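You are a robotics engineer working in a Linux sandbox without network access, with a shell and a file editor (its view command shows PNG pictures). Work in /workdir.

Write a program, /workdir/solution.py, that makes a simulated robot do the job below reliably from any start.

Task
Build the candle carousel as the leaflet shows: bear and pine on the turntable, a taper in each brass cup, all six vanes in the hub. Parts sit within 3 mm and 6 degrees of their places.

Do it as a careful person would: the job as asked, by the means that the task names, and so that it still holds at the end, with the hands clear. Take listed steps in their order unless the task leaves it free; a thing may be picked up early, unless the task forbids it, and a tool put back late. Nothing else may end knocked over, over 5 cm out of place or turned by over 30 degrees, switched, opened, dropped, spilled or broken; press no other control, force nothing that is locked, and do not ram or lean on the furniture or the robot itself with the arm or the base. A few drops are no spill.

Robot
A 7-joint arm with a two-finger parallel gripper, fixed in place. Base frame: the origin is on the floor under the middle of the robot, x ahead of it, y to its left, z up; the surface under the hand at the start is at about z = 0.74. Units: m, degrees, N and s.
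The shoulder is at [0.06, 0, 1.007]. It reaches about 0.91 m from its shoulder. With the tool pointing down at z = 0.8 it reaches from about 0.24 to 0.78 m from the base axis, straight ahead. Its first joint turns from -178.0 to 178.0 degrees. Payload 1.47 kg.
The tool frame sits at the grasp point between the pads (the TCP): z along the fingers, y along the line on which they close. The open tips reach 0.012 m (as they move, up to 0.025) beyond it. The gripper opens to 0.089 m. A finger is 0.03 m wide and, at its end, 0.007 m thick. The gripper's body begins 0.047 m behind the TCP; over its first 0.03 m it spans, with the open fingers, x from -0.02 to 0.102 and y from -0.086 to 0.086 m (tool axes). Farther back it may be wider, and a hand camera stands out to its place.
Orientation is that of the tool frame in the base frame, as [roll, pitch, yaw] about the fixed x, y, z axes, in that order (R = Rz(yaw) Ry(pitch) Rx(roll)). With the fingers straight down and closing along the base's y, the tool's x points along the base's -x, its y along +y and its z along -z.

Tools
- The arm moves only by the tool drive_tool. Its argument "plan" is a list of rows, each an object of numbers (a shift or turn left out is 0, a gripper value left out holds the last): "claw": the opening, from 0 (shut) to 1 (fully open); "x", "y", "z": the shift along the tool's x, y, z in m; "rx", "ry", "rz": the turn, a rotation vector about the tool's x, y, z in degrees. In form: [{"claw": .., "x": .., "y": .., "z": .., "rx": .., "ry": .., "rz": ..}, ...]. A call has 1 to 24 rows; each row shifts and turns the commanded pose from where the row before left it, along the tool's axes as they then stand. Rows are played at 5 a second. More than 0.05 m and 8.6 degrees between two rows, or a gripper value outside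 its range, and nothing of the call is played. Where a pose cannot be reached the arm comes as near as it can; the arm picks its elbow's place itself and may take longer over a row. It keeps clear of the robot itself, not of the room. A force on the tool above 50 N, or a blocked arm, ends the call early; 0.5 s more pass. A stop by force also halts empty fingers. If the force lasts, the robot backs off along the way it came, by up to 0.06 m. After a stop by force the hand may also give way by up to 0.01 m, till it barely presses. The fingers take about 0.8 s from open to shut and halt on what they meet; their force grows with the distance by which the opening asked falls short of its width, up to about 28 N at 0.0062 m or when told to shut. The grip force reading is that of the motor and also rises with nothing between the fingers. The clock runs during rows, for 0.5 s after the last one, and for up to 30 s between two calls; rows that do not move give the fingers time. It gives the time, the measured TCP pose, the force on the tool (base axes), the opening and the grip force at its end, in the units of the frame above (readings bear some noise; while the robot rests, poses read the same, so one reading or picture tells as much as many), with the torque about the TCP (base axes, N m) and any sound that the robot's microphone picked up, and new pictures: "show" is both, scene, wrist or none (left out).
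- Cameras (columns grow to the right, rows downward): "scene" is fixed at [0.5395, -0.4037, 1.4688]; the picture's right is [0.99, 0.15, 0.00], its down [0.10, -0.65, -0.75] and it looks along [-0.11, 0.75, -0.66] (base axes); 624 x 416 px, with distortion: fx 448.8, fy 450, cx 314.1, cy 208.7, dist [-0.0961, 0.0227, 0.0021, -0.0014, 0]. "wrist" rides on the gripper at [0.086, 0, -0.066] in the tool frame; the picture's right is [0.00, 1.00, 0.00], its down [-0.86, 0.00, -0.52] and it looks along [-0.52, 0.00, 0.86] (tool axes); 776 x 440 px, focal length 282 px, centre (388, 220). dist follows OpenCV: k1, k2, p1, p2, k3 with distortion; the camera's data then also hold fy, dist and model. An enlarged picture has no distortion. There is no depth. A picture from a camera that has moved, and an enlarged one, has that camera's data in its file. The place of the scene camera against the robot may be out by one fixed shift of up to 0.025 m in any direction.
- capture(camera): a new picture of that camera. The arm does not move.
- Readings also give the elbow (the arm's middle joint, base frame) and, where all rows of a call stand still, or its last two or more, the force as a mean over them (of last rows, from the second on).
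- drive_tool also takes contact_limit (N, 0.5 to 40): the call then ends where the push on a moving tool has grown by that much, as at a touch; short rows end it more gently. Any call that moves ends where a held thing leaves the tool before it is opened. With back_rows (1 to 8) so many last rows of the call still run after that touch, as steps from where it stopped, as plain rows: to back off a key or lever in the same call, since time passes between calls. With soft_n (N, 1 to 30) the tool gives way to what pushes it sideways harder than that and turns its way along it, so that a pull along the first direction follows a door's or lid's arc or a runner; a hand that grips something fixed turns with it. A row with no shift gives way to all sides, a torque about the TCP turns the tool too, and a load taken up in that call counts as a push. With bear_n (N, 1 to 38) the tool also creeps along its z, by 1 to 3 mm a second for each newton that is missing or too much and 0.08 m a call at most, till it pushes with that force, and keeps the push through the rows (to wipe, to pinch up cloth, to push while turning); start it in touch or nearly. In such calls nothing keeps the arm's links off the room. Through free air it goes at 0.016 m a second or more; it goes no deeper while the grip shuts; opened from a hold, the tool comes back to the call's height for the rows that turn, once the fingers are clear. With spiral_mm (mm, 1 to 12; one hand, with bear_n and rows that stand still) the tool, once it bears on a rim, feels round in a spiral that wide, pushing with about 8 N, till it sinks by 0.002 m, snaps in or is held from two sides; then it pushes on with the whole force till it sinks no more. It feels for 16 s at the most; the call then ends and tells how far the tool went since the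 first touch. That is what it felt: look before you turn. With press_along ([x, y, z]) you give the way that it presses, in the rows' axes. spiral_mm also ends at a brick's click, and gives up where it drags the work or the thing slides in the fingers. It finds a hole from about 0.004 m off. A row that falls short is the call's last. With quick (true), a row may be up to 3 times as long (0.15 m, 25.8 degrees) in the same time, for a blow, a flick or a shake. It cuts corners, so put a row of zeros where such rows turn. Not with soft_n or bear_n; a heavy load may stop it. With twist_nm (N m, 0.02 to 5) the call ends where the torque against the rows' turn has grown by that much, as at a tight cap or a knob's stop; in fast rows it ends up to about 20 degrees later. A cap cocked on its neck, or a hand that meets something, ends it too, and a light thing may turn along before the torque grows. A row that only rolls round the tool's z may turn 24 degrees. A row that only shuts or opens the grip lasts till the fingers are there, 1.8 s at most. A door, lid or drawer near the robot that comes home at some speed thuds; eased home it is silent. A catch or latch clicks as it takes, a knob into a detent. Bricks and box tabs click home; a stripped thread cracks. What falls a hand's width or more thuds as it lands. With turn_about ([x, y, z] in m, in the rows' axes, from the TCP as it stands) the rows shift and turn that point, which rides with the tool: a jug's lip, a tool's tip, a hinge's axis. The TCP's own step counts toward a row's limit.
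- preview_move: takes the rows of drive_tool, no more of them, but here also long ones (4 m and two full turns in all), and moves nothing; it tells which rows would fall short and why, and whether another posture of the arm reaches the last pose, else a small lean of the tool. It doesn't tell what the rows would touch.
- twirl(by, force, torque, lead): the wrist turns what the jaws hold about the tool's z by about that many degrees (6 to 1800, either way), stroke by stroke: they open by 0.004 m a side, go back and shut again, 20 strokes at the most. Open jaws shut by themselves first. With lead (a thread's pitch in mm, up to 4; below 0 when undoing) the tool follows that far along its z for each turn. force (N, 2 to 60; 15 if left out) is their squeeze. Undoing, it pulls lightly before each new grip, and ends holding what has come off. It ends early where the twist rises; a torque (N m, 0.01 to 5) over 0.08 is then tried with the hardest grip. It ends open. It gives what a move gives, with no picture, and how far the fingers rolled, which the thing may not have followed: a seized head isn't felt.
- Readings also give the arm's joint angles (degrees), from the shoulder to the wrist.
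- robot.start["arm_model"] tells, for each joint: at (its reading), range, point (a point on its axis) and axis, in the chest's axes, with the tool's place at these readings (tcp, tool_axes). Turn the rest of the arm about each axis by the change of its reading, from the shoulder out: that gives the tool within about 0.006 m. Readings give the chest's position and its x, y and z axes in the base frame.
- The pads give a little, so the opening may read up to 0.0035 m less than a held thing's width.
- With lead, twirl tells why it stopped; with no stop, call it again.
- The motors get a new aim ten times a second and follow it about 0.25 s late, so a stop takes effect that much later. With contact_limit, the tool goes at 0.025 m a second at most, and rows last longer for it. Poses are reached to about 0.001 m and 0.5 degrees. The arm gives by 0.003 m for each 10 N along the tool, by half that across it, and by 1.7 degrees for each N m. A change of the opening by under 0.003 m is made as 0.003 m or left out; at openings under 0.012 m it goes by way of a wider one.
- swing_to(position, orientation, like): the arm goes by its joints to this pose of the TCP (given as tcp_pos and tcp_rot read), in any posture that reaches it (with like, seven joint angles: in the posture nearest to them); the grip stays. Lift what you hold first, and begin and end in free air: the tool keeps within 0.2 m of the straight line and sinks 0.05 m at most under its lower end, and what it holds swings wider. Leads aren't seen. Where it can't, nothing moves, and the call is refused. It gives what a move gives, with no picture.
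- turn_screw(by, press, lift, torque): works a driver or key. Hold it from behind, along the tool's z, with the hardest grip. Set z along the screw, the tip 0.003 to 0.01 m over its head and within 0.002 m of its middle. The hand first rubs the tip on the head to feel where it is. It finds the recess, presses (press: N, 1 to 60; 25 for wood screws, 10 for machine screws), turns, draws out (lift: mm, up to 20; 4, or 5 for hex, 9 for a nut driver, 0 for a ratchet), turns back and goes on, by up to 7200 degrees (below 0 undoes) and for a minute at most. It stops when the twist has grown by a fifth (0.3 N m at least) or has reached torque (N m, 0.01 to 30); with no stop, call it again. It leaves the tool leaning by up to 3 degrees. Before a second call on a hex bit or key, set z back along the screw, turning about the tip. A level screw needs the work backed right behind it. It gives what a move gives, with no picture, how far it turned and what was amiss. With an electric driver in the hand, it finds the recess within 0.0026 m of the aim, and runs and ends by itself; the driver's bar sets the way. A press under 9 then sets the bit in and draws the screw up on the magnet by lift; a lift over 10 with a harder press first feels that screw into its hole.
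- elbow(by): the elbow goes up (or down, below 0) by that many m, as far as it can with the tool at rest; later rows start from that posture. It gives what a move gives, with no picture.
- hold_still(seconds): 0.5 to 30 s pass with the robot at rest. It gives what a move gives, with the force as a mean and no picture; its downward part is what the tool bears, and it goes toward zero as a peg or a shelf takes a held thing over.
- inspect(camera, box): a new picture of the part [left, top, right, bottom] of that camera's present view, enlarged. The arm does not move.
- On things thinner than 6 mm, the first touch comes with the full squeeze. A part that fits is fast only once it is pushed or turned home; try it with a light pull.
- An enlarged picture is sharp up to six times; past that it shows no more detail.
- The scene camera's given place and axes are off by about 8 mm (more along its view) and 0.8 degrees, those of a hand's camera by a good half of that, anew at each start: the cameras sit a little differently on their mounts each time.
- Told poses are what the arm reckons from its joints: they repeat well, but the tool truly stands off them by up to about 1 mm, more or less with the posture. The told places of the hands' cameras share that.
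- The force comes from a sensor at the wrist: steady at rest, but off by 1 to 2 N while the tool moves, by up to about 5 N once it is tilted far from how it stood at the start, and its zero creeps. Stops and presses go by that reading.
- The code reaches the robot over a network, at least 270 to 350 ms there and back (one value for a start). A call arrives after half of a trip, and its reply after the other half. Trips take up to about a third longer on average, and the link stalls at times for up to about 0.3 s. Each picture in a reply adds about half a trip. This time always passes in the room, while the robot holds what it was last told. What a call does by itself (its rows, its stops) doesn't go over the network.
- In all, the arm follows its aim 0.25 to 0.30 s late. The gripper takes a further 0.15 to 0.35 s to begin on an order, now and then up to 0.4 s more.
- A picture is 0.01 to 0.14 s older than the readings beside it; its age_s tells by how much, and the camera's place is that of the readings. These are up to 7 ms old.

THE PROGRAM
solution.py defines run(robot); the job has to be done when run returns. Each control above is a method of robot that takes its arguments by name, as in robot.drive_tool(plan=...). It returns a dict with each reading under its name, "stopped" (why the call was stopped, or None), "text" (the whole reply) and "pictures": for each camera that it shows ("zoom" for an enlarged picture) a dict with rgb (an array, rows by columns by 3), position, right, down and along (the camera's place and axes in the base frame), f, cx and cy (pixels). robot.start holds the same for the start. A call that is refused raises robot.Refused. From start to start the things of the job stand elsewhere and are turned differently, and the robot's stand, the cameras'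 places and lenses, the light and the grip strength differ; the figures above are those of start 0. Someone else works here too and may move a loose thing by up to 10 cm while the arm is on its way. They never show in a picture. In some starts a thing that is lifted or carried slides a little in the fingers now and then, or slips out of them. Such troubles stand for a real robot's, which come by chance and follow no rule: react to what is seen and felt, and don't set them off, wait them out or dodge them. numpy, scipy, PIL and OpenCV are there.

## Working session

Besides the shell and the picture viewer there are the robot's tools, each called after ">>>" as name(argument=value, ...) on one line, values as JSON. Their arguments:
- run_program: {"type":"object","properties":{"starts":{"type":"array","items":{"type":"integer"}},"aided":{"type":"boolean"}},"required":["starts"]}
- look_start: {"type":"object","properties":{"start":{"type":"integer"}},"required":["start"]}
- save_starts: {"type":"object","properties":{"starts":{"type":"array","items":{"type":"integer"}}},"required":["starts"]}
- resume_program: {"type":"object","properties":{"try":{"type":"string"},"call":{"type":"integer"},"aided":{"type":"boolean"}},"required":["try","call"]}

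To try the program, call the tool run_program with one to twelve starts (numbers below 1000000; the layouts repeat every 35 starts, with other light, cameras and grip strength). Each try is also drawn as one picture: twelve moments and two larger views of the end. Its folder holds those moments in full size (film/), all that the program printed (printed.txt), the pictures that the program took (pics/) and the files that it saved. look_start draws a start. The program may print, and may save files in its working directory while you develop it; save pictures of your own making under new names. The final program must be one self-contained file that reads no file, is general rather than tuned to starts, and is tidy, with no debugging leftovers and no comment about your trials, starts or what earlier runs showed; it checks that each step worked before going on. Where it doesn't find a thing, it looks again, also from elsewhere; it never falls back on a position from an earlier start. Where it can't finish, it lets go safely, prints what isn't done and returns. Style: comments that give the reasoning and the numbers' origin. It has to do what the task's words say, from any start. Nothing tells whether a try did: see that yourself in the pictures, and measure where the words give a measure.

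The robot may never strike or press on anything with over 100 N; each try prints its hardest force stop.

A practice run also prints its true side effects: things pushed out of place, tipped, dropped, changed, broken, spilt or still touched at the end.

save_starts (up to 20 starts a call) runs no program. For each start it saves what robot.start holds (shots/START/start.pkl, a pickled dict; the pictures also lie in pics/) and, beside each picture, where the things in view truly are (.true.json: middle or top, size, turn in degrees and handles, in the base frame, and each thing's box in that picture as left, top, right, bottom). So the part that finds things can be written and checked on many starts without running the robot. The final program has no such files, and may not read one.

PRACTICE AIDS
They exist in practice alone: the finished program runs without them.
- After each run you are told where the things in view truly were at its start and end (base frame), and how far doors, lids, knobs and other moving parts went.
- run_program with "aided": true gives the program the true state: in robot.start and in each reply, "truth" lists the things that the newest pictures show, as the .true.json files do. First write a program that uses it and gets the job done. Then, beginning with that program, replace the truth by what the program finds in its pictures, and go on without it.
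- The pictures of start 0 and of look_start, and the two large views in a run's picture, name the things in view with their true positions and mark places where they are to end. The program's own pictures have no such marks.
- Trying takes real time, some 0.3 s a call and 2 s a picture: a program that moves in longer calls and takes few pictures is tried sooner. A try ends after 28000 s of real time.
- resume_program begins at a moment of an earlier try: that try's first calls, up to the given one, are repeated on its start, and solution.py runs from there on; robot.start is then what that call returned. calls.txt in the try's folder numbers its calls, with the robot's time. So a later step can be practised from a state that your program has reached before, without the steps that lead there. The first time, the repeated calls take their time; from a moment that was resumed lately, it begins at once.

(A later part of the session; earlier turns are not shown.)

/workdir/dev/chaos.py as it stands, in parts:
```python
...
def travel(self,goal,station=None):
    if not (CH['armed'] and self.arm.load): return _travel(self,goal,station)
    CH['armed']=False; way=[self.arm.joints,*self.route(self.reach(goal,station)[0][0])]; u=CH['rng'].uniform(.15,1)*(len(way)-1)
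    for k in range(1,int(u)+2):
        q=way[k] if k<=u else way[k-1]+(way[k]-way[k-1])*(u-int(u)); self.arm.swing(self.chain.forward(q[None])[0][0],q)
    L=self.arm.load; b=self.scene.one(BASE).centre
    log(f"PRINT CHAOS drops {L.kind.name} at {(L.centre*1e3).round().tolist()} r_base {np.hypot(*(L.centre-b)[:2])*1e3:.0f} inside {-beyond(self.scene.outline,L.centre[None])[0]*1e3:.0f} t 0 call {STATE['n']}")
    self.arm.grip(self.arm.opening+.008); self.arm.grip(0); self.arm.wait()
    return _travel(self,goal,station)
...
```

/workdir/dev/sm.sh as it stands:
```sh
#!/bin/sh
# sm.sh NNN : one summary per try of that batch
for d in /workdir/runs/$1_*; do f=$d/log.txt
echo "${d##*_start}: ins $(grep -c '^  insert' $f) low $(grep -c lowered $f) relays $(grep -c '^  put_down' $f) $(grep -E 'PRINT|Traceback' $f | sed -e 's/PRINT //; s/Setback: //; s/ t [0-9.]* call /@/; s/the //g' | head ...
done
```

>>> run_program(starts=[213,215,217,219,222,225,226,233,235,240,242,243], aided=true)

```text
start 213: the program ran to its end; ended at 1805 s after 994 calls; force stops 0; side effects: carousel candle1 on the floor; picture: runs/023_start213/film.png
truly, at the start (base frame, m): carousel base middle [0.435, 0.204, 0.779], turned -137.0 degrees; carousel turntable middle [0.125, 0.496, 0.815], turned 92.0 degrees; fretwork bear middle [0.488, 0.483, 0.762], turned 134.0 degrees; fretwork pine middle [0.303, 0.447, 0.774], turned 24.0 degrees; beeswax taper middle [0.712, -0.129, 0.788], turned -50.0 degrees; beeswax taper middle [0.755, -0.094, 0.788], turned -50.0 degrees; beeswax taper middle [0.797, -0.059, 0.788], turned -50.0 degrees; vane hub middle [0.817, 0.179, 0.749], turned 58.0 degrees; carousel vane middle [0.263, 0.336, 0.747], turned 104.0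 degrees; carousel vane middle [0.236, 0.596, 0.747], turned 126.0 degrees; carousel vane middle [0.545, 0.337, 0.747], turned 151.0 degrees; carousel vane middle [0.559, -0.006, 0.763], turned -55.0 degrees; carousel vane middle [0.612, 0.031, 0.763], turned -55.0 degrees; carousel vane middle [0.671, 0.227, 0.747], turned 173.0 degrees; vane holder middle [0.355, 0.377, 0.752], turned 141.0 degrees; carousel leaflet middle [0.667, 0.527, 0.873], turned -40.0 degrees
truly, at the end (base frame, m): carousel base middle [0.435, 0.204, 0.779], turned -137.0 degrees; carousel turntable middle [0.435, 0.204, 0.843], turned -62.0 degrees; fretwork bear middle [0.451, 0.167, 0.796], turned -152.0 degrees; fretwork pine middle [0.417, 0.24, 0.808], turned 30.0 degrees; beeswax taper middle [0.5, 0.135, 0.807], turned -98.0 degrees; beeswax taper middle [0.426, -0.009, 0.009], turned -76.0 degrees; beeswax taper middle [0.462, 0.293, 0.807], turned 143.0 degrees; vane hub middle [0.817, 0.179, 0.749], turned 58.0 degrees; carousel vane middle [0.263, 0.336, 0.747], turned 104.0 degrees; carousel vane middle [0.236, 0.596, 0.747], turned 126.0 degrees; carousel vane middle [0.545, 0.337, 0.747], turned 151.0 degrees; carousel vane middle [0.559, -0.006, 0.763], turned -55.0 degrees; carousel vane middle [0.612, 0.031, 0.763], turned -55.0 degrees; carousel vane middle [0.671, 0.227, 0.747], turned 173.0 degrees; vane holder middle [0.355, 0.377, 0.752], turned 141.0 degrees; vane holder middle [0.589, 0.063, 0.752], turned -55.0 degrees
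Not built in: taper, hub, vane.

start 215: the program ran to its end; ended at 1713 s after 807 calls; force stops 0; side effects: none; picture: runs/023_start215/film.png
truly, at the start (base frame, m): carousel base middle [0.513, 0.307, 0.779], turned -46.0 degrees; carousel turntable middle [0.127, 0.559, 0.815], turned -40.0 degrees; fretwork bear middle [0.287, 0.623, 0.762], turned -38.0 degrees; fretwork pine middle [0.277, 0.538, 0.774], turned 92.0 degrees; beeswax taper middle [0.742, -0.063, 0.788], turned -45.0 degrees; beeswax taper middle [0.781, -0.024, 0.788], turned -45.0 degrees; beeswax taper middle [0.82, 0.014, 0.788], turned -45.0 degrees; vane hub middle [0.923, -0.015, 0.749], turned -125.0 degrees; carousel vane middle [0.248, 0.418, 0.747], turned -154.0 degrees; carousel vane middle [0.479, 0.515, 0.747], turned 45.0 degrees; carousel vane middle [0.421, 0.561, 0.747], turned 49.0 degrees; carousel vane middle [0.638, 0.013, 0.747], turned -62.0 degrees; carousel vane middle [0.628, 0.13, 0.763], turned -43.0 degrees; carousel vane middle [0.765, 0.144, 0.747], turned -32.0 degrees; vane holder middle [0.35, 0.393, 0.752], turned 135.0 degrees; vane holder middle [0.599, 0.157, 0.752], turned -43.0 degrees
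truly, at the end (base frame, m): carousel base middle [0.513, 0.307, 0.779], turned -46.0 degrees; carousel turntable middle [0.513, 0.306, 0.843], turned -59.0 degrees; fretwork bear middle [0.496, 0.342, 0.796], turned 31.0 degrees; fretwork pine middle [0.533, 0.272, 0.808], turned -151.0 degrees; beeswax taper middle [0.423, 0.332, 0.807], turned -150.0 degrees; beeswax taper middle [0.536, 0.216, 0.807], turned 146.0 degrees; beeswax taper middle [0.581, 0.372, 0.807], turned -29.0 degrees; vane hub middle [0.513, 0.306, 0.912], turned 65.0 degrees; carousel vane middle [0.554, 0.248, 0.921], turned -55.0 degrees; carousel vane middle [0.584, 0.313, 0.921], turned 5.0 degrees; carousel vane middle [0.442, 0.301, 0.921], turned -175.0 degrees; carousel vane middle [0.472, 0.364, 0.921], turned 125.0 degrees; carousel vane middle [0.483, 0.242, 0.921], turned -115.0 degrees; carousel vane middle [0.543, 0.371, 0.921], turned 65.0 degrees; vane holder middle [0.599, 0.157, 0.752], turned -43.0 degrees; vane holder middle [0.35, 0.393, 0.752], turned 135.0 degrees
solution.py:2806: UserWarning: Gimbal lock detected. Setting third angle to zero since it is not possible to uniquely determine all angles.
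  log(f"    plan {part.kind.name} cost {P.cost:.1f} {dt:.1f}s",*(() if P.grasp is None else (f"grasp {ps(P.grasp.tool)} w{P.grasp.width*1e3:.1f}",'seat' if P.goal.home else 'TABLE',ps(P.goal.pose))))
The carousel is built.

start 217: the program ran to its end; ended at 1123 s after 518 calls; force stops 0; side effects: none; picture: runs/023_start217/film.png
truly, at the start (base frame, m): carousel base middle [0.334, 0.207, 0.779], turned 49.0 degrees; carousel turntable middle [0.032, 0.522, 0.815], turned 57.0 degrees; fretwork bear middle [0.329, 0.586, 0.762], turned 105.0 degrees; fretwork pine middle [0.377, 0.525, 0.774], turned -72.0 degrees; beeswax taper middle [0.688, -0.012, 0.788], turned -67.0 degrees; beeswax taper middle [0.738, 0.01, 0.788], turned -67.0 degrees; beeswax taper middle [0.789, 0.031, 0.788], turned -67.0 degrees; vane hub middle [0.602, -0.057, 0.749], turned -27.0 degrees; carousel vane middle [0.13, 0.425, 0.747], turned 20.0 degrees; carousel vane middle [0.206, 0.751, 0.747], turned 72.0 degrees; carousel vane middle [0.289, 0.425, 0.751], turned -161.0 degrees; carousel vane middle [0.468, 0.007, 0.763], turned -49.0 degrees; carousel vane middle [0.702, 0.159, 0.747], turned -7.0 degrees; carousel vane middle [0.617, 0.249, 0.747], turned -94.0 degrees; vane holder middle [0.243, 0.358, 0.752], turned 135.0 degrees
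truly, at the end (base frame, m): carousel base middle [0.334, 0.207, 0.779], turned 49.0 degrees; carousel turntable middle [0.334, 0.208, 0.843], turned 126.0 degrees; fretwork bear middle [0.761, -0.151, 0.75], turned -53.0 degrees; beeswax taper middle [0.688, -0.012, 0.788], turned -67.0 degrees; beeswax taper middle [0.738, 0.01, 0.788], turned -67.0 degrees; beeswax taper middle [0.789, 0.031, 0.788], turned -67.0 degrees; vane hub middle [0.602, -0.057, 0.749], turned -27.0 degrees; carousel vane middle [-0.002, 0.561, 0.747], turned -63.0 degrees; carousel vane middle [0.468, 0.007, 0.763], turned -49.0 degrees; carousel vane middle [0.702, 0.159, 0.747], turned -7.0 degrees; carousel vane middle [0.617, 0.249, 0.747], turned -94.0 degrees; vane holder middle [0.492, 0.079, 0.752], turned -49.0 degrees; candle block middle [0.738, 0.01, 0.751], turned 23.0 degrees
solution.py:2806: UserWarning: Gimbal lock detected. Setting third angle to zero since it is not possible to uniquely determine all angles.
  log(f"    plan {part.kind.name} cost {P.cost:.1f} {dt:.1f}s",*(() if P.grasp is None else (f"grasp {ps(P.grasp.tool)} w{P.grasp.width*1e3:.1f}",'seat' if P.goal.home else 'TABLE',ps(P.goal.pose))))
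Not built in: bear, pine, taper, hub, vane.

start 219: the program ran to its end; ended at 2471 s after 1131 calls; force stops 0; side effects: none; picture: runs/023_start219/film.png
truly, at the start (base frame, m): carousel base middle [0.38, 0.37, 0.779], turned -46.0 degrees; carousel turntable middle [0.004, 0.707, 0.815], turned 113.0 degrees; fretwork bear middle [0.16, 0.576, 0.762], turned 173.0 degrees; fretwork pine middle [0.455, 0.526, 0.774], turned 66.0 degrees; beeswax taper middle [0.671, 0.073, 0.788], turned -54.0 degrees; beeswax taper middle [0.716, 0.105, 0.788], turned -54.0 degrees; beeswax taper middle [0.76, 0.138, 0.788], turned -54.0 degrees; vane hub middle [0.541, 0.029, 0.749], turned -54.0 degrees; carousel vane middle [0.264, 0.259, 0.747], turned -53.0 degrees; carousel vane middle [0.225, 0.492, 0.757], turned -121.0 degrees; carousel vane middle [0.131, 0.82, 0.747], turned 123.0 degrees; carousel vane middle [0.442, 0.117, 0.749], turned -8.0 degrees; carousel vane middle [0.524, 0.198, 0.751], turned 167.0 degrees; carousel vane middle [0.59, 0.298, 0.747], turned 124.0 degrees; vane holder middle [0.463, 0.208, 0.752], turned -45.0 degrees; candle block middle [0.716, 0.105, 0.751], turned 36.0 degrees
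truly, at the end (base frame, m): carousel base middle [0.38, 0.37, 0.779], turned -46.0 degrees; carousel turntable middle [0.38, 0.369, 0.843], turned -42.0 degrees; fretwork pine middle [0.351, 0.396, 0.808], turned 48.0 degrees; beeswax taper middle [0.29, 0.396, 0.807], turned -70.0 degrees; beeswax taper middle [0.448, 0.435, 0.807], turned 62.0 degrees; carousel vane middle [0.4, 0.437, 0.921], turned 74.0 degrees; carousel vane middle [0.262, 0.427, 0.749], turned -129.0 degrees; carousel vane middle [0.449, 0.386, 0.921], turned 14.0 degrees; carousel vane middle [0.331, 0.421, 0.921], turned 134.0 degrees; carousel vane middle [0.311, 0.353, 0.921], turned -166.0 degrees; vane holder middle [0.219, 0.458, 0.752], turned 131.0 degrees
solution.py:2806: UserWarning: Gimbal lock detected. Setting third angle to zero since it is not possible to uniquely determine all angles.
  log(f"    plan {part.kind.name} cost {P.cost:.1f} {dt:.1f}s",*(() if P.grasp is None else (f"grasp {ps(P.grasp.tool)} w{P.grasp.width*1e3:.1f}",'seat' if P.goal.home else 'TABLE',ps(P.goal.pose))))
Not built in: vane.

start 222: the program ran to its end; ended at 2194 s after 1054 calls; force stops 0; side effects: none; picture: runs/023_start222/film.png
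truly, at the start (base frame, m): carousel base middle [0.486, 0.338, 0.779], turned 135.0 degrees; carousel turntable middle [0.107, 0.535, 0.815], turned 130.0 degrees; fretwork bear middle [0.127, 0.684, 0.762], turned 166.0 degrees; fretwork pine middle [0.263, 0.673, 0.774], turned -74.0 degrees; beeswax taper middle [0.678, -0.109, 0.788], turned -40.0 degrees; beeswax taper middle [0.713, -0.067, 0.788], turned -40.0 degrees; beeswax taper middle [0.748, -0.024, 0.788], turned -40.0 degrees; vane hub middle [0.601, -0.025, 0.749], turned -42.0 degrees; carousel vane middle [0.259, 0.408, 0.763], turned 135.0 degrees; carousel vane middle [0.305, 0.454, 0.763], turned 135.0 degrees; carousel vane middle [0.313, 0.587, 0.747], turned -30.0 degrees; carousel vane middle [0.425, 0.098, 0.754], turned 90.0 degrees; carousel vane middle [0.642, 0.223, 0.747], turned 103.0 degrees; carousel vane middle [0.656, 0.061, 0.747], turned -35.0 degrees; vane holder middle [0.333, 0.426, 0.752], turned 135.0 degrees; vane holder middle [0.534, 0.138, 0.752], turned -45.0 degrees
truly, at the end (base frame, m): carousel base middle [0.486, 0.337, 0.779], turned 135.0 degrees; carousel turntable middle [0.486, 0.338, 0.843], turned -53.0 degrees; fretwork bear middle [0.465, 0.371, 0.796], turned 37.0 degrees; fretwork pine middle [0.51, 0.307, 0.808], turned -142.0 degrees; beeswax taper middle [0.462, 0.428, 0.807], turned -26.0 degrees; beeswax taper middle [0.578, 0.313, 0.807], turned -17.0 degrees; beeswax taper middle [0.419, 0.271, 0.807], turned 155.0 degrees; vane hub middle [0.486, 0.339, 0.912], turned 58.0 degrees; carousel vane middle [0.52, 0.276, 0.921], turned -62.0 degrees; carousel vane middle [0.415, 0.34, 0.921], turned 178.0 degrees; carousel vane middle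 [0.524, 0.399, 0.921], turned 58.0 degrees; carousel vane middle [0.453, 0.401, 0.921], turned 118.0 degrees; carousel vane middle [0.557, 0.336, 0.921], turned -2.0 degrees; carousel vane middle [0.449, 0.278, 0.921], turned -122.0 degrees; vane holder middle [0.534, 0.138, 0.752], turned -45.0 degrees; vane holder middle [0.332, 0.425, 0.752], turned 136.0 degrees
The carousel is built.

start 225: the program ran to its end; ended at 1829 s after 977 calls; force stops 0; side effects: none; picture: runs/023_start225/film.png
truly, at the start (base frame, m): carousel base middle [0.306, 0.286, 0.779], turned -45.0 degrees; carousel turntable middle [-0.059, 0.616, 0.815], turned -58.0 degrees; fretwork bear middle [0.283, 0.536, 0.762], turned 66.0 degrees; fretwork pine middle [0.353, 0.456, 0.774], turned 42.0 degrees; beeswax taper middle [0.604, -0.016, 0.788], turned -73.0 degrees; beeswax taper middle [0.657, 0.0, 0.788], turned -73.0 degrees; beeswax taper middle [0.709, 0.016, 0.788], turned -73.0 degrees; vane hub middle [0.533, 0.052, 0.749], turned -44.0 degrees; carousel vane middle [0.142, 0.585, 0.747], turned -166.0 degrees; carousel vane middle [0.214, 0.744, 0.747], turned 115.0 degrees; carousel vane middle [0.224, 0.492, 0.763], turned 131.0 degrees; carousel vane middle [0.397, 0.079, 0.763], turned -50.0 degrees; carousel vane middle [0.692, 0.307, 0.747], turned 49.0 degrees; carousel vane middle [0.519, 0.316, 0.747], turned 127.0 degrees; vane holder middle [0.422, 0.15, 0.752], turned -50.0 degrees; candle block middle [0.657, 0.0, 0.751], turned 17.0 degrees
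truly, at the end (base frame, m): carousel base middle [0.306, 0.285, 0.779], turned -45.0 degrees; carousel turntable middle [0.307, 0.285, 0.843], turned 135.0 degrees; fretwork bear middle [0.332, 0.255, 0.796], turned -136.0 degrees; fretwork pine middle [0.279, 0.313, 0.808], turned 46.0 degrees; beeswax taper middle [0.33, 0.195, 0.807], turned -58.0 degrees; beeswax taper middle [0.216, 0.31, 0.807], turned 2.0 degrees; beeswax taper middle [0.373, 0.351, 0.807], turned 58.0 degrees; vane hub middle [0.307, 0.285, 0.912], turned 18.0 degrees; carousel vane middle [0.24, 0.263, 0.921], turned -162.0 degrees; carousel vane middle [0.374, 0.307, 0.921], turned 18.0 degrees; carousel vane middle [0.36, 0.238, 0.921], turned -42.0 degrees; carousel vane middle [0.321, 0.355, 0.921], turned 78.0 degrees; carousel vane middle [0.254, 0.333, 0.921], turned 138.0 degrees; carousel vane middle [0.292, 0.216, 0.921], turned -102.0 degrees; vane holder middle [0.421, 0.15, 0.752], turned -50.0 degrees; vane holder middle [0.202, 0.419, 0.752], turned 132.0 degrees
The carousel is built.

start 226: the program ran to its end; ended at 1620 s after 835 calls; force stops 0; side effects: none; picture: runs/023_start226/film.png
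truly, at the start (base frame, m): carousel base middle [0.472, 0.315, 0.779], turned -46.0 degrees; carousel turntable middle [0.292, 0.775, 0.815], turned 96.0 degrees; fretwork bear middle [0.222, 0.61, 0.762], turned 27.0 degrees; fretwork pine middle [0.463, 0.534, 0.774], turned 107.0 degrees; beeswax taper middle [0.726, 0.051, 0.788], turned -43.0 degrees; beeswax taper middle [0.764, 0.092, 0.788], turned -43.0 degrees; beeswax taper middle [0.801, 0.133, 0.788], turned -43.0 degrees; vane hub middle [0.766, 0.324, 0.749], turned 116.0 degrees; carousel vane middle [0.232, 0.427, 0.763], turned 130.0 degrees; carousel vane middle [0.281, 0.469, 0.763], turned 130.0 degrees; carousel vane middle [0.331, 0.51, 0.763], turned 130.0 degrees; carousel vane middle [0.536, 0.088, 0.749], turned 7.0 degrees; carousel vane middle [0.713, 0.248, 0.747], turned -69.0 degrees; carousel vane middle [0.64, 0.154, 0.749], turned -147.0 degrees; vane holder middle [0.307, 0.438, 0.752], turned 130.0 degrees; vane holder middle [0.58, 0.167, 0.752], turned -47.0 degrees
truly, at the end (base frame, m): carousel base middle [0.472, 0.315, 0.779], turned -46.0 degrees; carousel turntable middle [0.472, 0.315, 0.843], turned -56.0 degrees; fretwork bear middle [0.49, 0.28, 0.796], turned -146.0 degrees; fretwork pine middle [0.45, 0.348, 0.808], turned 33.0 degrees; beeswax taper middle [0.381, 0.341, 0.807], turned 152.0 degrees; beeswax taper middle [0.54, 0.38, 0.807], turned -58.0 degrees; beeswax taper middle [0.494, 0.224, 0.807], turned 122.0 degrees; vane hub middle [0.472, 0.315, 0.912], turned 129.0 degrees; carousel vane middle [0.427, 0.37, 0.921], turned 129.0 degrees; carousel vane middle [0.446, 0.249, 0.921], turned -111.0 degrees; carousel vane middle [0.542, 0.327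, 0.921], turned 9.0 degrees; carousel vane middle [0.517, 0.26, 0.921], turned -51.0 degrees; carousel vane middle [0.402, 0.304, 0.921], turned -171.0 degrees; carousel vane middle [0.497, 0.382, 0.921], turned 69.0 degrees; vane holder middle [0.307, 0.438, 0.752], turned 130.0 degrees
The carousel is built.

start 233: the program ran to its end; ended at 2139 s after 1000 calls; force stops 0; side effects: none; picture: runs/023_start233/film.png
truly, at the start (base frame, m): carousel base middle [0.431, 0.291, 0.779], turned -139.0 degrees; carousel turntable middle [0.066, 0.639, 0.815], turned -106.0 degrees; fretwork bear middle [0.229, 0.676, 0.762], turned 103.0 degrees; fretwork pine middle [0.335, 0.637, 0.774], turned 8.0 degrees; beeswax taper middle [0.652, -0.033, 0.788], turned -44.0 degrees; beeswax taper middle [0.691, 0.006, 0.788], turned -44.0 degrees; beeswax taper middle [0.729, 0.046, 0.788], turned -44.0 degrees; vane hub middle [0.794, -0.055, 0.749], turned 82.0 degrees; carousel vane middle [0.229, 0.371, 0.75], turned -82.0 degrees; carousel vane middle [0.154, 0.496, 0.747], turned -163.0 degrees; carousel vane middle [0.412, 0.554, 0.747], turned -79.0 degrees; carousel vane middle [0.539, 0.1, 0.757], turned 76.0 degrees; carousel vane middle [0.627, 0.342, 0.747], turned -49.0 degrees; carousel vane middle [0.525, 0.471, 0.747], turned -41.0 degrees; vane holder middle [0.569, 0.178, 0.752], turned -45.0 degrees; candle block middle [0.691, 0.006, 0.751], turned 46.0 degrees
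truly, at the end (base frame, m): carousel base middle [0.431, 0.291, 0.779], turned -139.0 degrees; carousel turntable middle [0.431, 0.291, 0.843], turned 132.0 degrees; fretwork bear middle [0.454, 0.259, 0.796], turned -140.0 degrees; fretwork pine middle [0.404, 0.32, 0.808], turned -138.0 degrees; beeswax taper middle [0.491, 0.22, 0.807], turned -142.0 degrees; beeswax taper middle [0.462, 0.379, 0.807], turned -32.0 degrees; beeswax taper middle [0.339, 0.274, 0.807], turned 91.0 degrees; vane hub middle [0.431, 0.29, 0.912], turned 130.0 degrees; carousel vane middle [0.406, 0.224, 0.921], turned -110.0 degrees; carousel vane middle [0.386, 0.345, 0.921], turned 130.0 degrees; carousel vane middle [0.361, 0.279, 0.921], turned -170.0 degrees; carousel vane middle [0.501, 0.302, 0.921], turned 10.0 degrees; carousel vane middle [0.455, 0.357, 0.921], turned 70.0 degrees; carousel vane middle [0.476, 0.236, 0.921], turned -50.0 degrees; vane holder middle [0.314, 0.428, 0.752], turned 135.0 degrees
The carousel is built.

start 235: the program ran to its end; ended at 1638 s after 749 calls; force stops 1, the hardest at 50 N; side effects: none; picture: runs/023_start235/film.png
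truly, at the start (base frame, m): carousel base middle [0.376, 0.309, 0.779], turned -45.0 degrees; carousel turntable middle [0.072, 0.719, 0.815], turned -62.0 degrees; fretwork bear middle [0.407, 0.502, 0.762], turned -114.0 degrees; fretwork pine middle [0.171, 0.607, 0.774], turned 157.0 degrees; beeswax taper middle [0.642, 0.084, 0.788], turned -60.0 degrees; beeswax taper middle [0.689, 0.111, 0.788], turned -60.0 degrees; beeswax taper middle [0.737, 0.138, 0.788], turned -60.0 degrees; vane hub middle [0.569, -0.046, 0.749], turned -159.0 degrees; carousel vane middle [0.155, 0.413, 0.747], turned -151.0 degrees; carousel vane middle [0.288, 0.556, 0.747], turned 46.0 degrees; carousel vane middle [0.059, 0.507, 0.747], turned -136.0 degrees; carousel vane middle [0.439, 0.071, 0.763], turned -45.0 degrees; carousel vane middle [0.609, 0.221, 0.747], turned -33.0 degrees; carousel vane middle [0.505, 0.132, 0.751], turned -175.0 degrees; vane holder middle [0.457, 0.145, 0.752], turned -45.0 degrees; candle block middle [0.689, 0.111, 0.751], turned 30.0 degrees
truly, at the end (base frame, m): carousel base middle [0.376, 0.309, 0.779], turned -45.0 degrees; carousel turntable middle [0.375, 0.309, 0.843], turned 135.0 degrees; fretwork bear middle [0.4, 0.278, 0.796], turned -136.0 degrees; fretwork pine middle [0.348, 0.337, 0.808], turned 47.0 degrees; beeswax taper middle [0.285, 0.334, 0.807], turned 137.0 degrees; beeswax taper middle [0.4, 0.218, 0.807], turned 15.0 degrees; beeswax taper middle [0.443, 0.375, 0.807], turned -142.0 degrees; vane hub middle [0.376, 0.309, 0.912], turned -43.0 degrees; carousel vane middle [0.307, 0.289, 0.921], turned -163.0 degrees; carousel vane middle [0.359, 0.24, 0.921], turned -103.0 degrees; carousel vane middle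 [0.392, 0.378, 0.921], turned 77.0 degrees; carousel vane middle [0.324, 0.358, 0.921], turned 137.0 degrees; carousel vane middle [0.427, 0.26, 0.921], turned -43.0 degrees; carousel vane middle [0.444, 0.329, 0.921], turned 17.0 degrees; vane holder middle [0.457, 0.145, 0.752], turned -45.0 degrees; candle block middle [0.689, 0.111, 0.751], turned 30.0 degrees
The carousel is built.

start 240: the program ran to its end; ended at 2450 s after 1289 calls; force stops 0; side effects: none; picture: runs/023_start240/film.png
truly, at the start (base frame, m): carousel base middle [0.393, 0.039, 0.779], turned -87.0 degrees; carousel turntable middle [0.338, 0.476, 0.815], turned -114.0 degrees; fretwork bear middle [0.5, 0.563, 0.762], turned 109.0 degrees; fretwork pine middle [0.515, 0.427, 0.774], turned 72.0 degrees; beeswax taper middle [0.404, -0.389, 0.788], turned -89.0 degrees; beeswax taper middle [0.459, -0.388, 0.788], turned -89.0 degrees; beeswax taper middle [0.514, -0.387, 0.788], turned -89.0 degrees; vane hub middle [0.564, -0.303, 0.749], turned 161.0 degrees; carousel vane middle [0.553, 0.235, 0.747], turned -156.0 degrees; carousel vane middle [0.353, 0.273, 0.763], turned 101.0 degrees; carousel vane middle [0.63, 0.339, 0.747], turned 165.0 degrees; carousel vane middle [0.575, -0.17, 0.747], turned -125.0 degrees; carousel vane middle [0.306, -0.219, 0.753], turned 120.0 degrees; carousel vane middle [0.565, -0.028, 0.747], turned 87.0 degrees; candle block middle [0.459, -0.388, 0.751], turned 1.0 degrees; vane holder middle [0.371, -0.159, 0.752], turned -99.0 degrees
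truly, at the end (base frame, m): carousel base middle [0.393, 0.039, 0.779], turned -87.0 degrees; carousel turntable middle [0.393, 0.039, 0.843], turned 97.0 degrees; fretwork bear middle [0.394, 0.0, 0.796], turned -173.0 degrees; fretwork pine middle [0.388, 0.078, 0.808], turned 6.0 degrees; beeswax taper middle [0.351, -0.046, 0.807], turned -33.0 degrees; beeswax taper middle [0.487, 0.045, 0.807], turned -116.0 degrees; beeswax taper middle [0.341, 0.117, 0.807], turned -25.0 degrees; vane hub middle [0.393, 0.039, 0.912], turned -85.0 degrees; carousel vane middle [0.387, 0.11, 0.921], turned 95.0 degrees; carousel vane middle [0.457, 0.009, 0.921], turned -25.0 degrees; carousel vane middle [0.334, -0.002, 0.921], turned -145.0 degrees; carousel vane middle [0.451, 0.08, 0.921], turned 35.0 degrees; carousel vane middle [0.328, 0.069, 0.921], turned 155.0 degrees; carousel vane middle [0.398, -0.032, 0.921], turned -85.0 degrees; carousel leaflet middle [0.767, 0.022, 0.873], turned -98.0 degrees; vane holder middle [0.36, 0.235, 0.752], turned 101.0 degrees
The carousel is built.

start 242: the program ran to its end; ended at 1872 s after 886 calls; force stops 0; side effects: none; picture: runs/023_start242/film.png
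truly, at the start (base frame, m): carousel base middle [0.401, 0.327, 0.779], turned -42.0 degrees; carousel turntable middle [0.068, 0.69, 0.815], turned -145.0 degrees; fretwork bear middle [0.126, 0.417, 0.762], turned 120.0 degrees; fretwork pine middle [0.326, 0.69, 0.774], turned 91.0 degrees; beeswax taper middle [0.652, -0.04, 0.788], turned -47.0 degrees; beeswax taper middle [0.692, -0.003, 0.788], turned -47.0 degrees; beeswax taper middle [0.733, 0.035, 0.788], turned -47.0 degrees; vane hub middle [0.687, 0.161, 0.749], turned -159.0 degrees; carousel vane middle [0.381, 0.629, 0.747], turned 54.0 degrees; carousel vane middle [0.517, 0.455, 0.747], turned -44.0 degrees; carousel vane middle [0.197, 0.504, 0.747], turned -107.0 degrees; carousel vane middle [0.56, 0.059, 0.747], turned -133.0 degrees; carousel vane middle [0.628, 0.294, 0.747], turned 17.0 degrees; carousel vane middle [0.528, 0.127, 0.748], turned -140.0 degrees; vane holder middle [0.499, 0.173, 0.752], turned -45.0 degrees; vane holder middle [0.244, 0.428, 0.752], turned 135.0 degrees
truly, at the end (base frame, m): carousel base middle [0.401, 0.327, 0.779], turned -42.0 degrees; carousel turntable middle [0.4, 0.327, 0.843], turned -46.0 degrees; fretwork bear middle [0.376, 0.358, 0.796], turned 44.0 degrees; fretwork pine middle [0.427, 0.299, 0.808], turned -136.0 degrees; beeswax taper middle [0.43, 0.237, 0.807], turned -57.0 degrees; beeswax taper middle [0.309, 0.346, 0.807], turned -151.0 degrees; beeswax taper middle [0.464, 0.396, 0.807], turned 91.0 degrees; vane hub middle [0.401, 0.327, 0.912], turned 140.0 degrees; carousel vane middle [0.455, 0.282, 0.921], turned -40.0 degrees; carousel vane middle [0.334, 0.302, 0.921], turned -160.0 degrees; carousel vane middle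 [0.346, 0.372, 0.921], turned 140.0 degrees; carousel vane middle [0.388, 0.257, 0.921], turned -100.0 degrees; carousel vane middle [0.412, 0.397, 0.921], turned 80.0 degrees; carousel vane middle [0.467, 0.352, 0.921], turned 20.0 degrees; vane holder middle [0.499, 0.173, 0.752], turned -45.0 degrees; vane holder middle [0.244, 0.428, 0.752], turned 135.0 degrees
The carousel is built.

start 243: the program ran to its end; ended at 1641 s after 796 calls; force stops 0; side effects: none; picture: runs/023_start243/film.png
truly, at the start (base frame, m): carousel base middle [0.451, 0.228, 0.779], turned 134.0 degrees; carousel turntable middle [0.103, 0.61, 0.815], turned 164.0 degrees; fretwork bear middle [0.237, 0.568, 0.762], turned -29.0 degrees; fretwork pine middle [0.476, 0.435, 0.774], turned -86.0 degrees; beeswax taper middle [0.707, -0.117, 0.788], turned -58.0 degrees; beeswax taper middle [0.754, -0.089, 0.788], turned -58.0 degrees; beeswax taper middle [0.801, -0.06, 0.788], turned -58.0 degrees; vane hub middle [0.691, -0.008, 0.749], turned 130.0 degrees; carousel vane middle [0.13, 0.391, 0.747], turned 93.0 degrees; carousel vane middle [0.324, 0.434, 0.748], turned 41.0 degrees; carousel vane middle [0.395, 0.575, 0.747], turned 153.0 degrees; carousel vane middle [0.553, 0.012, 0.763], turned -42.0 degrees; carousel vane middle [0.72, 0.219, 0.747], turned 120.0 degrees; carousel vane middle [0.767, 0.119, 0.747], turned 52.0 degrees; vane holder middle [0.567, 0.087, 0.752], turned -42.0 degrees; vane holder middle [0.305, 0.35, 0.752], turned 140.0 degrees
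truly, at the end (base frame, m): carousel base middle [0.451, 0.228, 0.779], turned 134.0 degrees; carousel turntable middle [0.451, 0.228, 0.843], turned 121.0 degrees; fretwork bear middle [0.469, 0.191, 0.796], turned -144.0 degrees; fretwork pine middle [0.43, 0.262, 0.808], turned -146.0 degrees; beeswax taper middle [0.383, 0.163, 0.807], turned -144.0 degrees; beeswax taper middle [0.542, 0.202, 0.807], turned 108.0 degrees; beeswax taper middle [0.429, 0.319, 0.807], turned -164.0 degrees; vane hub middle [0.451, 0.228, 0.912], turned 62.0 degrees; carousel vane middle [0.418, 0.166, 0.921], turned -118.0 degrees; carousel vane middle [0.414, 0.289, 0.921], turned 122.0 degrees; carousel vane middle [0.38, 0.227, 0.921], turned -178.0 degrees; carousel vane middle [0.485, 0.291, 0.921], turned 62.0 degrees; carousel vane middle [0.522, 0.23, 0.921], turned 2.0 degrees; carousel vane middle [0.488, 0.168, 0.921], turned -58.0 degrees; vane holder middle [0.305, 0.35, 0.752], turned 140.0 degrees; vane holder middle [0.564, 0.059, 0.752], turned -40.0 degrees
The carousel is built.
```

```bash
cd /workdir; dev/sm.sh 023 9 | sed -e 's/ slipped out of fingers./ slip/g; s/CHAOS drops/DROP/g; s/\.0//g; s/ r_base / r/g; s/ inside / in/g' | cut -c1-430; grep -h -A0 -E 'DRAG' runs/023_*/log.txt | wc -l
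```

```text
213: ins 5 low 5 relays 0 DROP taper at [361, 176, 999] r79 in42@253;taper slip@256;no loose taper is to be seen.@349;no loose taper is to be seen.@433;no loose taper is to be seen.@519;there is no place to look from.@549;there is no place to look from.@576;no loose taper is to be seen.@660;no loose taper is to be seen.@755;
215: ins 13 low 13 relays 4 DROP turntable at [501, 331, 921] r27 in201@64;turntable slip@67;FORCED drag@129;DROP hub at [759, 140, 916] r298 in251@479;hub slip@482;FORCED drag@519;The carousel is built.@807;
217: ins 1 low 1 relays 4 DROP bear at [329, 595, 884] r389 in336@106;bear slip@109;FORCED drag@147;a bear is no longer where it was.@160;bear slip@208;FORCED drag@304;arm fell short: out of reach.@313;bear slip@366;FORCED drag@403;
219: ins 12 low 12 relays 3 DROP taper at [619, 347, 983] r242 in350@281;taper slip@284;FORCED drag@325;DROP vane at [283, 413, 1016] r105 in158@479;vane slip@482;there is no way to take vane.@682;there is no way to take vane.@733;there is no way to take vane.@772;there is no way to take vane.@820;
222: ins 13 low 13 relays 9 DROP taper at [690, 82, 990] r328 in214@266;taper slip@269;FORCED drag@307;a taper is no longer where it was.@324;DROP vane at [574, 162, 990] r197 in189@506;vane slip@509;FORCED drag@606;arm fell short: out of reach.@614;something was in way to vane.@692;
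225: ins 13 low 14 relays 6 a vane is no longer where it was.@188;DROP pine at [75, 472, 880] r296 in106@238;pine slip@241;FORCED drag@289;DROP pine at [9, 533, 842] r386 in103@350;pine slip@353;FORCED drag@397;a pine is no longer where it was.@412;a pine is no longer where it was.@480;
226: ins 13 low 13 relays 6 bear is not where it was.@89;DROP pine at [153, 555, 829] r399 in119@221;pine slip@224;FORCED drag@258;a pine is no longer where it was.@271;DROP taper at [769, 92, 936] r372 in224@453;taper slip@456;FORCED drag@494;The carousel is built.@835;
233: ins 13 low 14 relays 6 DROP turntable at [248, 597, 937] r357 in213@70;turntable slip@73;FORCED drag@110;hub is not where it was.@357;DROP vane at [415, 556, 973] r264 in303@547;vane slip@550;FORCED drag@610;a vane is no longer where it was.@772;a vane is no longer where it was.@824;
235: ins 13 low 13 relays 2 DROP turntable at [72, 720, 911] r511 in153@76;turntable slip@79;FORCED drag@116;DROP vane at [391, 145, 1017] r164 in100@434;vane slip@437;FORCED drag@473;arm fell short: stopped in row 5: force on tool passed its limit at 50 N (readings are from after stop); commanded pose is now measured one.@485;The carousel is built.@749;
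240: ins 13 low 14 relays 6 a turntable is no longer where it was.@82;DROP taper at [415, -231, 1013] r271 in196@339;taper slip@342;FORCED drag@380;a taper is no longer where it was.@394;DROP vane at [563, -132, 994] r242 in343@970;vane slip@973;FORCED drag@1038;a vane is no longer where it was.@1049;
242: ins 13 low 13 relays 8 DROP taper at [655, -40, 973] r445 in95@200;taper slip@203;DROP vane at [376, 596, 976] r271 in350@448;vane slip@451;FORCED drag@511;arm fell short: out of reach.@519;a vane is no longer where it was.@684;a vane is no longer where it was.@766;The carousel is built.@886;
243: ins 13 low 15 relays 4 DROP taper at [715, -119, 937] r436 in92@198;taper slip@201;DROP vane at [491, 173, 1010] r68 in141@458;vane slip@461;FORCED drag@497;a vane is no longer where it was.@517;a vane is no longer where it was.@728;The carousel is built.@796;
111
```

```bash
cd /workdir && for d in runs/023_*; do grep -E 'press_point|DRAG' $d/log.txt | uniq | head -9 | sed -e "s/^/${d##*start}/; s/  */ /g; s/\.0\([],]\)/\1/g; s/, /,/g" | cut -c1-150; done | head -60
```

```text
215 press_point turntable [498.3,340,796.1] [-19,-29.2,-45.2] stroke [ 0. 70. 0.] tool [495.8,354.9,864.3] [180,0,0] 0s
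215 DRAG TRUTH d[-0.7 1. 0.4] yaw 1 tilt 34/34
215 press_point turntable [498.3,340,796.1] [-19,-29.2,-45.2] stroke [ 0. 70. 0.] tool [495.8,354.9,864.3] [180,0,0] 0s
215 DRAGGED TRUTH d[ -8.7 -19. 54.4] yaw -66 tilt 34/103
215 press_point hub [751.3,86.4,740] [0,-0,32.7] stroke [-17.7 17.7 0. ] tool [751.3,86.4,782.3] [180,0,-45] 0s
215 DRAG TRUTH d[0.3 0.4 0. ] yaw -0 tilt 0/0
215 press_point hub [751.3,86.4,740] [0,-0,32.7] stroke [-17.7 17.7 0. ] tool [751.3,86.4,782.3] [180,0,-45] 0s
215 DRAGGED TRUTH d[-1.4 1.1 0.1] yaw -0 tilt 0/0
217 press_point bear [365.8,600.1,755.9] [106.1,-0.9,42] stroke [24.6 4.3 0. ] tool [376.6,586.3,791.2] [180,0,150] 0s
217 DRAG TRUTH d[-0.1 -2.3 -0.2] yaw 0 tilt 106/106
217 press_point bear [365.8,600.1,755.9] [106.1,-0.9,42] stroke [24.6 4.3 0. ] tool [376.6,586.3,791.2] [180,0,150] 0s
217 DRAGGED TRUTH d[21.6 5.3 -0.7] yaw 0 tilt 106/106
217 press_point bear [142.4,417.6,756.1] [106.4,-0.8,177.4] stroke [28.1 35.2 0. ] tool [144.4,435,791.3] [180,0,165] 0s
217 DRAG TRUTH d[-0.4 -0.9 -0.1] yaw 0 tilt 106/106
217 press_point bear [142.4,417.6,756.1] [106.4,-0.8,177.4] stroke [28.1 35.2 0. ] tool [144.4,435,791.3] [180,0,165] 0s
217 press_point bear [149.9,481.9,756.1] [-106.5,-0.5,-55.8] stroke [-40.5 -19.5 0. ] tool [163.7,492.7,791] [180,0,165] 0s
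217 DRAG TRUTH d[ 0.7 -1.3 -0.2] yaw -1 tilt 107/106
219 press_point taper [614.3,350.5,739] [0.2,-0.1,-2.8] stroke [24.6 4.3 0. ] tool [614.3,350.4,854.6] [180,0,135] 0s
219 DRAG TRUTH d[-0.7 1.4 -0.5] yaw 0 tilt 0/0
219 press_point taper [614.3,350.5,739] [0.2,-0.1,-2.8] stroke [24.6 4.3 0. ] tool [614.3,350.4,854.6] [180,0,135] 0s
219 DRAGGED TRUTH d[-28.2 2.6 32.5] yaw 0 tilt 0/90
219 DRAG TRUTH d[-0.9 0.3 -0.5] yaw 1 tilt 149/151
219 press_point vane [293.9,466.5,755.4] [149.6,5,-128.3] stroke [-40.2 -57.3 0. ] tool False 18s
219 DRAG TRUTH d[-0.8 0.6 -0.5] yaw 1 tilt 151/151
219 press_point vane [294,466.7,755.4] [151,5,-128.4] stroke [-40.2 -57.3 0. ] tool False 18s
219 DRAG TRUTH d[-1.2 0.4 -0.1] yaw 1 tilt 151/151
222 press_point taper [690,81,740.7] [-0,-0,-0.1] stroke [ 6.5 24.1 0. ] tool [690,81,856.2] [180,0,-60] 0s
222 DRAG TRUTH d[-0. -0. 1.2] yaw -0 tilt 0/0
222 press_point taper [690,81,740.7] [-0,-0,-0.1] stroke [ 6.5 24.1 0. ] tool [690,81,856.2] [180,0,-60] 0s
222 DRAGGED TRUTH d[-10.5 -24.9 33.8] yaw -0 tilt 0/90
222 press_point vane [110,501.1,753.2] [-31.8,8.9,-2.4] stroke [ 28.1 -35.2 0. ] tool [157.3,501.8,782.9] [180,0,0] 0s
222 DRAG TRUTH d[-0.7 -0.5 0.7] yaw -0 tilt 33/33
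222 press_point vane [110,501.1,753.2] [-31.8,8.9,-2.4] stroke [ 28.1 -35.2 0. ] tool [157.3,501.8,782.9] [180,0,0] 0s
225 press_point pine [110.7,436.2,755.5] [-99.9,-10.4,167] stroke [-12.5 21.7 0. ] tool [105.1,414.6,780.9] [180,0,0] 0s
225 DRAG TRUTH d[ 0.2 0.9 -0.3] yaw -0 tilt 100/100
225 press_point pine [110.7,436.2,755.5] [-99.9,-10.4,167] stroke [-12.5 21.7 0. ] tool [105.1,414.6,780.9] [180,0,0] 0s
225 DRAGGED TRUTH d[-13.4 3.6 -0.2] yaw -11 tilt 100/100
225 press_point pine [12.5,522,756.4] [-100.3,-11.9,-169.5] stroke [24.6 4.3 0. ] tool [15.8,500,781.8] [180,0,-60] 0s
225 DRAG TRUTH d[0.3 0. 0.5] yaw -0 tilt 100/100
225 press_point pine [12.5,522,756.4] [-100.3,-11.9,-169.5] stroke [24.6 4.3 0. ] tool [15.8,500,781.8] [180,0,-60] 0s
225 DRAGGED TRUTH d[19. 5.4 0.4] yaw -5 tilt 100/100
226 press_point pine [154.2,555.3,739.8] [0,0,119.4] stroke [-10. -43.9 0. ] tool [154.2,555.2,831.9] [180,0,0] 0s
226 DRAG TRUTH d[ 0.2 0.3 -0.3] yaw 0 tilt 0/0
226 press_point pine [154.2,555.3,739.8] [0,0,119.4] stroke [-10. -43.9 0. ] tool [154.2,555.2,831.9] [180,0,0] 0s
226 DRAGGED TRUTH d[11.1 21.4 23.7] yaw -66 tilt 0/100
226 press_point taper [737.5,190.8,748.6] [89.1,76.2,-70.9] stroke [ 14.3 -20.5 0. ] tool [699.4,177,781.9] [180,0,-90] 0s
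226 DRAG TRUTH d[ 1.5 0.4 -0.2] yaw 0 tilt 90/90
226 press_point taper [737.5,190.8,748.6] [89.1,76.2,-70.9] stroke [ 14.3 -20.5 0. ] tool [699.4,177,781.9] [180,0,-90] 0s
226 DRAGGED TRUTH d[ 4.2 -10.3 -0.2] yaw -0 tilt 90/90
233 press_point turntable [248.4,595.5,739.9] [-0,0,-93] stroke [ 16.1 -19.2 0. ] tool [248.4,595.5,915.2] [180,0,-15] 0s
233 DRAG TRUTH d[0.5 1.4 0.4] yaw -2 tilt 0/0
233 press_point turntable [248.4,595.5,739.9] [-0,0,-93] stroke [ 16.1 -19.2 0. ] tool [248.4,595.5,915.2] [180,0,-15] 0s
233 DRAGGED TRUTH d[ 14.5 -14.7 0.4] yaw -1 tilt 0/0
233 press_point vane [129,539.9,751.8] [-31.8,8.6,-1.8] stroke [-10. -43.9 0. ] tool [176.3,541,781.6] [180,0,-15] 0s
233 DRAG TRUTH d[-0.7 0.8 -0.5] yaw 0 tilt 33/33
233 press_point vane [129,539.9,751.8] [-31.8,8.6,-1.8] stroke [-10. -43.9 0. ] tool [176.3,541,781.6] [180,0,-15] 0s
233 DRAGGED TRUTH d[-6.6 -0.1 -2.5] yaw 2 tilt 33/148
233 DRAG TRUTH d[ 0.9 0.7 -0.7] yaw -0 tilt 159/159
235 press_point turntable [70.8,720.3,740.4] [0,0,123.9] stroke [ 4.3 -24.6 0. ] tool [61.3,724.8,918.8] [162.5,-9.8,151.5] 0s
235 DRAG TRUTH d[-1.2 -0.6 0.9] yaw 1 tilt 0/0
```

```bash
cd /workdir && for s in 217:147:158 217:304:314 235:473:487 222:606:615 226:494:505; do IFS=: read r a b <<<"$s"; echo "== $r"; awk -v a=$a -v b=$b '/^      #[0-9]+ /{n=substr($1,2)+0; if(n>=a&&n<=b&&$2!="inspe"&&$2!="inspect"&&$2!="swing")print}' runs/023_start$r/log.txt | sed -e 's/  */ /g; s/, /,/g; s/q\[[^]]*\]//; s/\[-\?1[78][0-9]\.[0-9],[^]]*\]//' | cut -c1-260; done
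```

```text
== 217
 #148 drive t337.6 n2 [0.3089,0.554,0.8569]  w0.0 F[-0.6,0.2,-0.1]  ''
 #153 drive t349.9 n10 [0.3768,0.5863,0.7985]  w0.0 F[-0.4,-0.2,-0.2]  ''
 #154 drive t352.8 n11 [0.3767,0.5871,0.7925]  w0.0 F[-0.2,-0.2,0.7]  ''
 #155 drive t355.2 n8 [0.4007,0.5911,0.7868]  w0.0 F[-0.5,0.1,-0.4]  ''
 #156 drive t357.5 n7 [0.4003,0.5915,0.8373]  w0.0 F[-1.0,0.0,-0.1]  ''
== 217
 #305 drive t689.5 n2 [0.192,0.3802,0.8548]  w0.0 F[-0.4,-0.1,0.1]  ''
 #310 drive t699.5 n10 [0.1438,0.435,0.7967]  w0.0 F[-0.8,0.1,0.3]  ''
 #311 drive t702.3 n11 [0.1439,0.4354,0.7905]  w0.0 F[-0.4,-0.2,0.5]  ''
 #312 drive t705.7 n13 [0.1714,0.4699,0.7687]  w0.0 F[-0.9,0.1,0.0]  ''
 #313 drive t708.0 n7 [0.1713,0.47,0.8195]  w0.0 F[-0.5,-0.1,0.0]  ''
== 235
 #474 drive t1032.5 n2 [0.3721,0.044,0.8437]  w0.0 F[0.0,-0.1,-1.2]  ''
 #482 drive t1050.4 n10 [0.3882,0.1361,0.794]  w0.0 F[0.1,0.3,-0.7]  ''
 #483 drive t1052.8 n11 [0.3887,0.1362,0.789]  w0.0 F[0.5,0.4,0.1]  ''
 #484 drive t1054.6 n8 [0.379,0.139,0.7878]  w0.0 F[0.7,0.2,-0.5]  ''
 #485 drive t1057.2 n7 [0.3799,0.1382,0.8378]  w0.0 F[0.4,0.1,-0.8]  ''
== 222
 #607 drive t1262.7 n2 [0.11,0.5589,0.8531]  w0.0 F[0.3,0.6,0.4]  ''
 #611 drive t1272.7 n10 [0.1576,0.5007,0.7888]  w0.0 F[0.5,0.3,0.1]  ''
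 #612 drive t1275.8 n11 [0.1576,0.5012,0.7799]  w0.0 F[0.1,0.0,0.3]  ''
 #613 drive t1279.3 n13 [0.186,0.4658,0.7645]  w0.0 F[1.2,0.2,2.4]  ''
 #614 drive t1281.7 n7 [0.1856,0.4663,0.8132]  w0.0 F[0.3,0.4,0.4]  ''
== 226
 #495 drive t973.8 n2 [0.7036,0.1511,0.8414]  w0.0 F[-0.2,-0.4,-0.4]  ''
 #500 drive t981.2 n10 [0.7001,0.1775,0.789]  w0.0 F[-0.2,-0.5,-0.2]  ''
 #501 drive t984.1 n11 [0.7002,0.1777,0.7822]  w0.0 F[-0.3,-0.5,0.3]  ''
 #502 drive t986.6 n8 [0.7151,0.1562,0.7822]  w0.0 F[-1.0,-1.5,3.6]  ''
 #503 drive t988.9 n7 [0.7136,0.1573,0.8291]  w0.0 F[0.0,-0.3,-0.4]  ''
```

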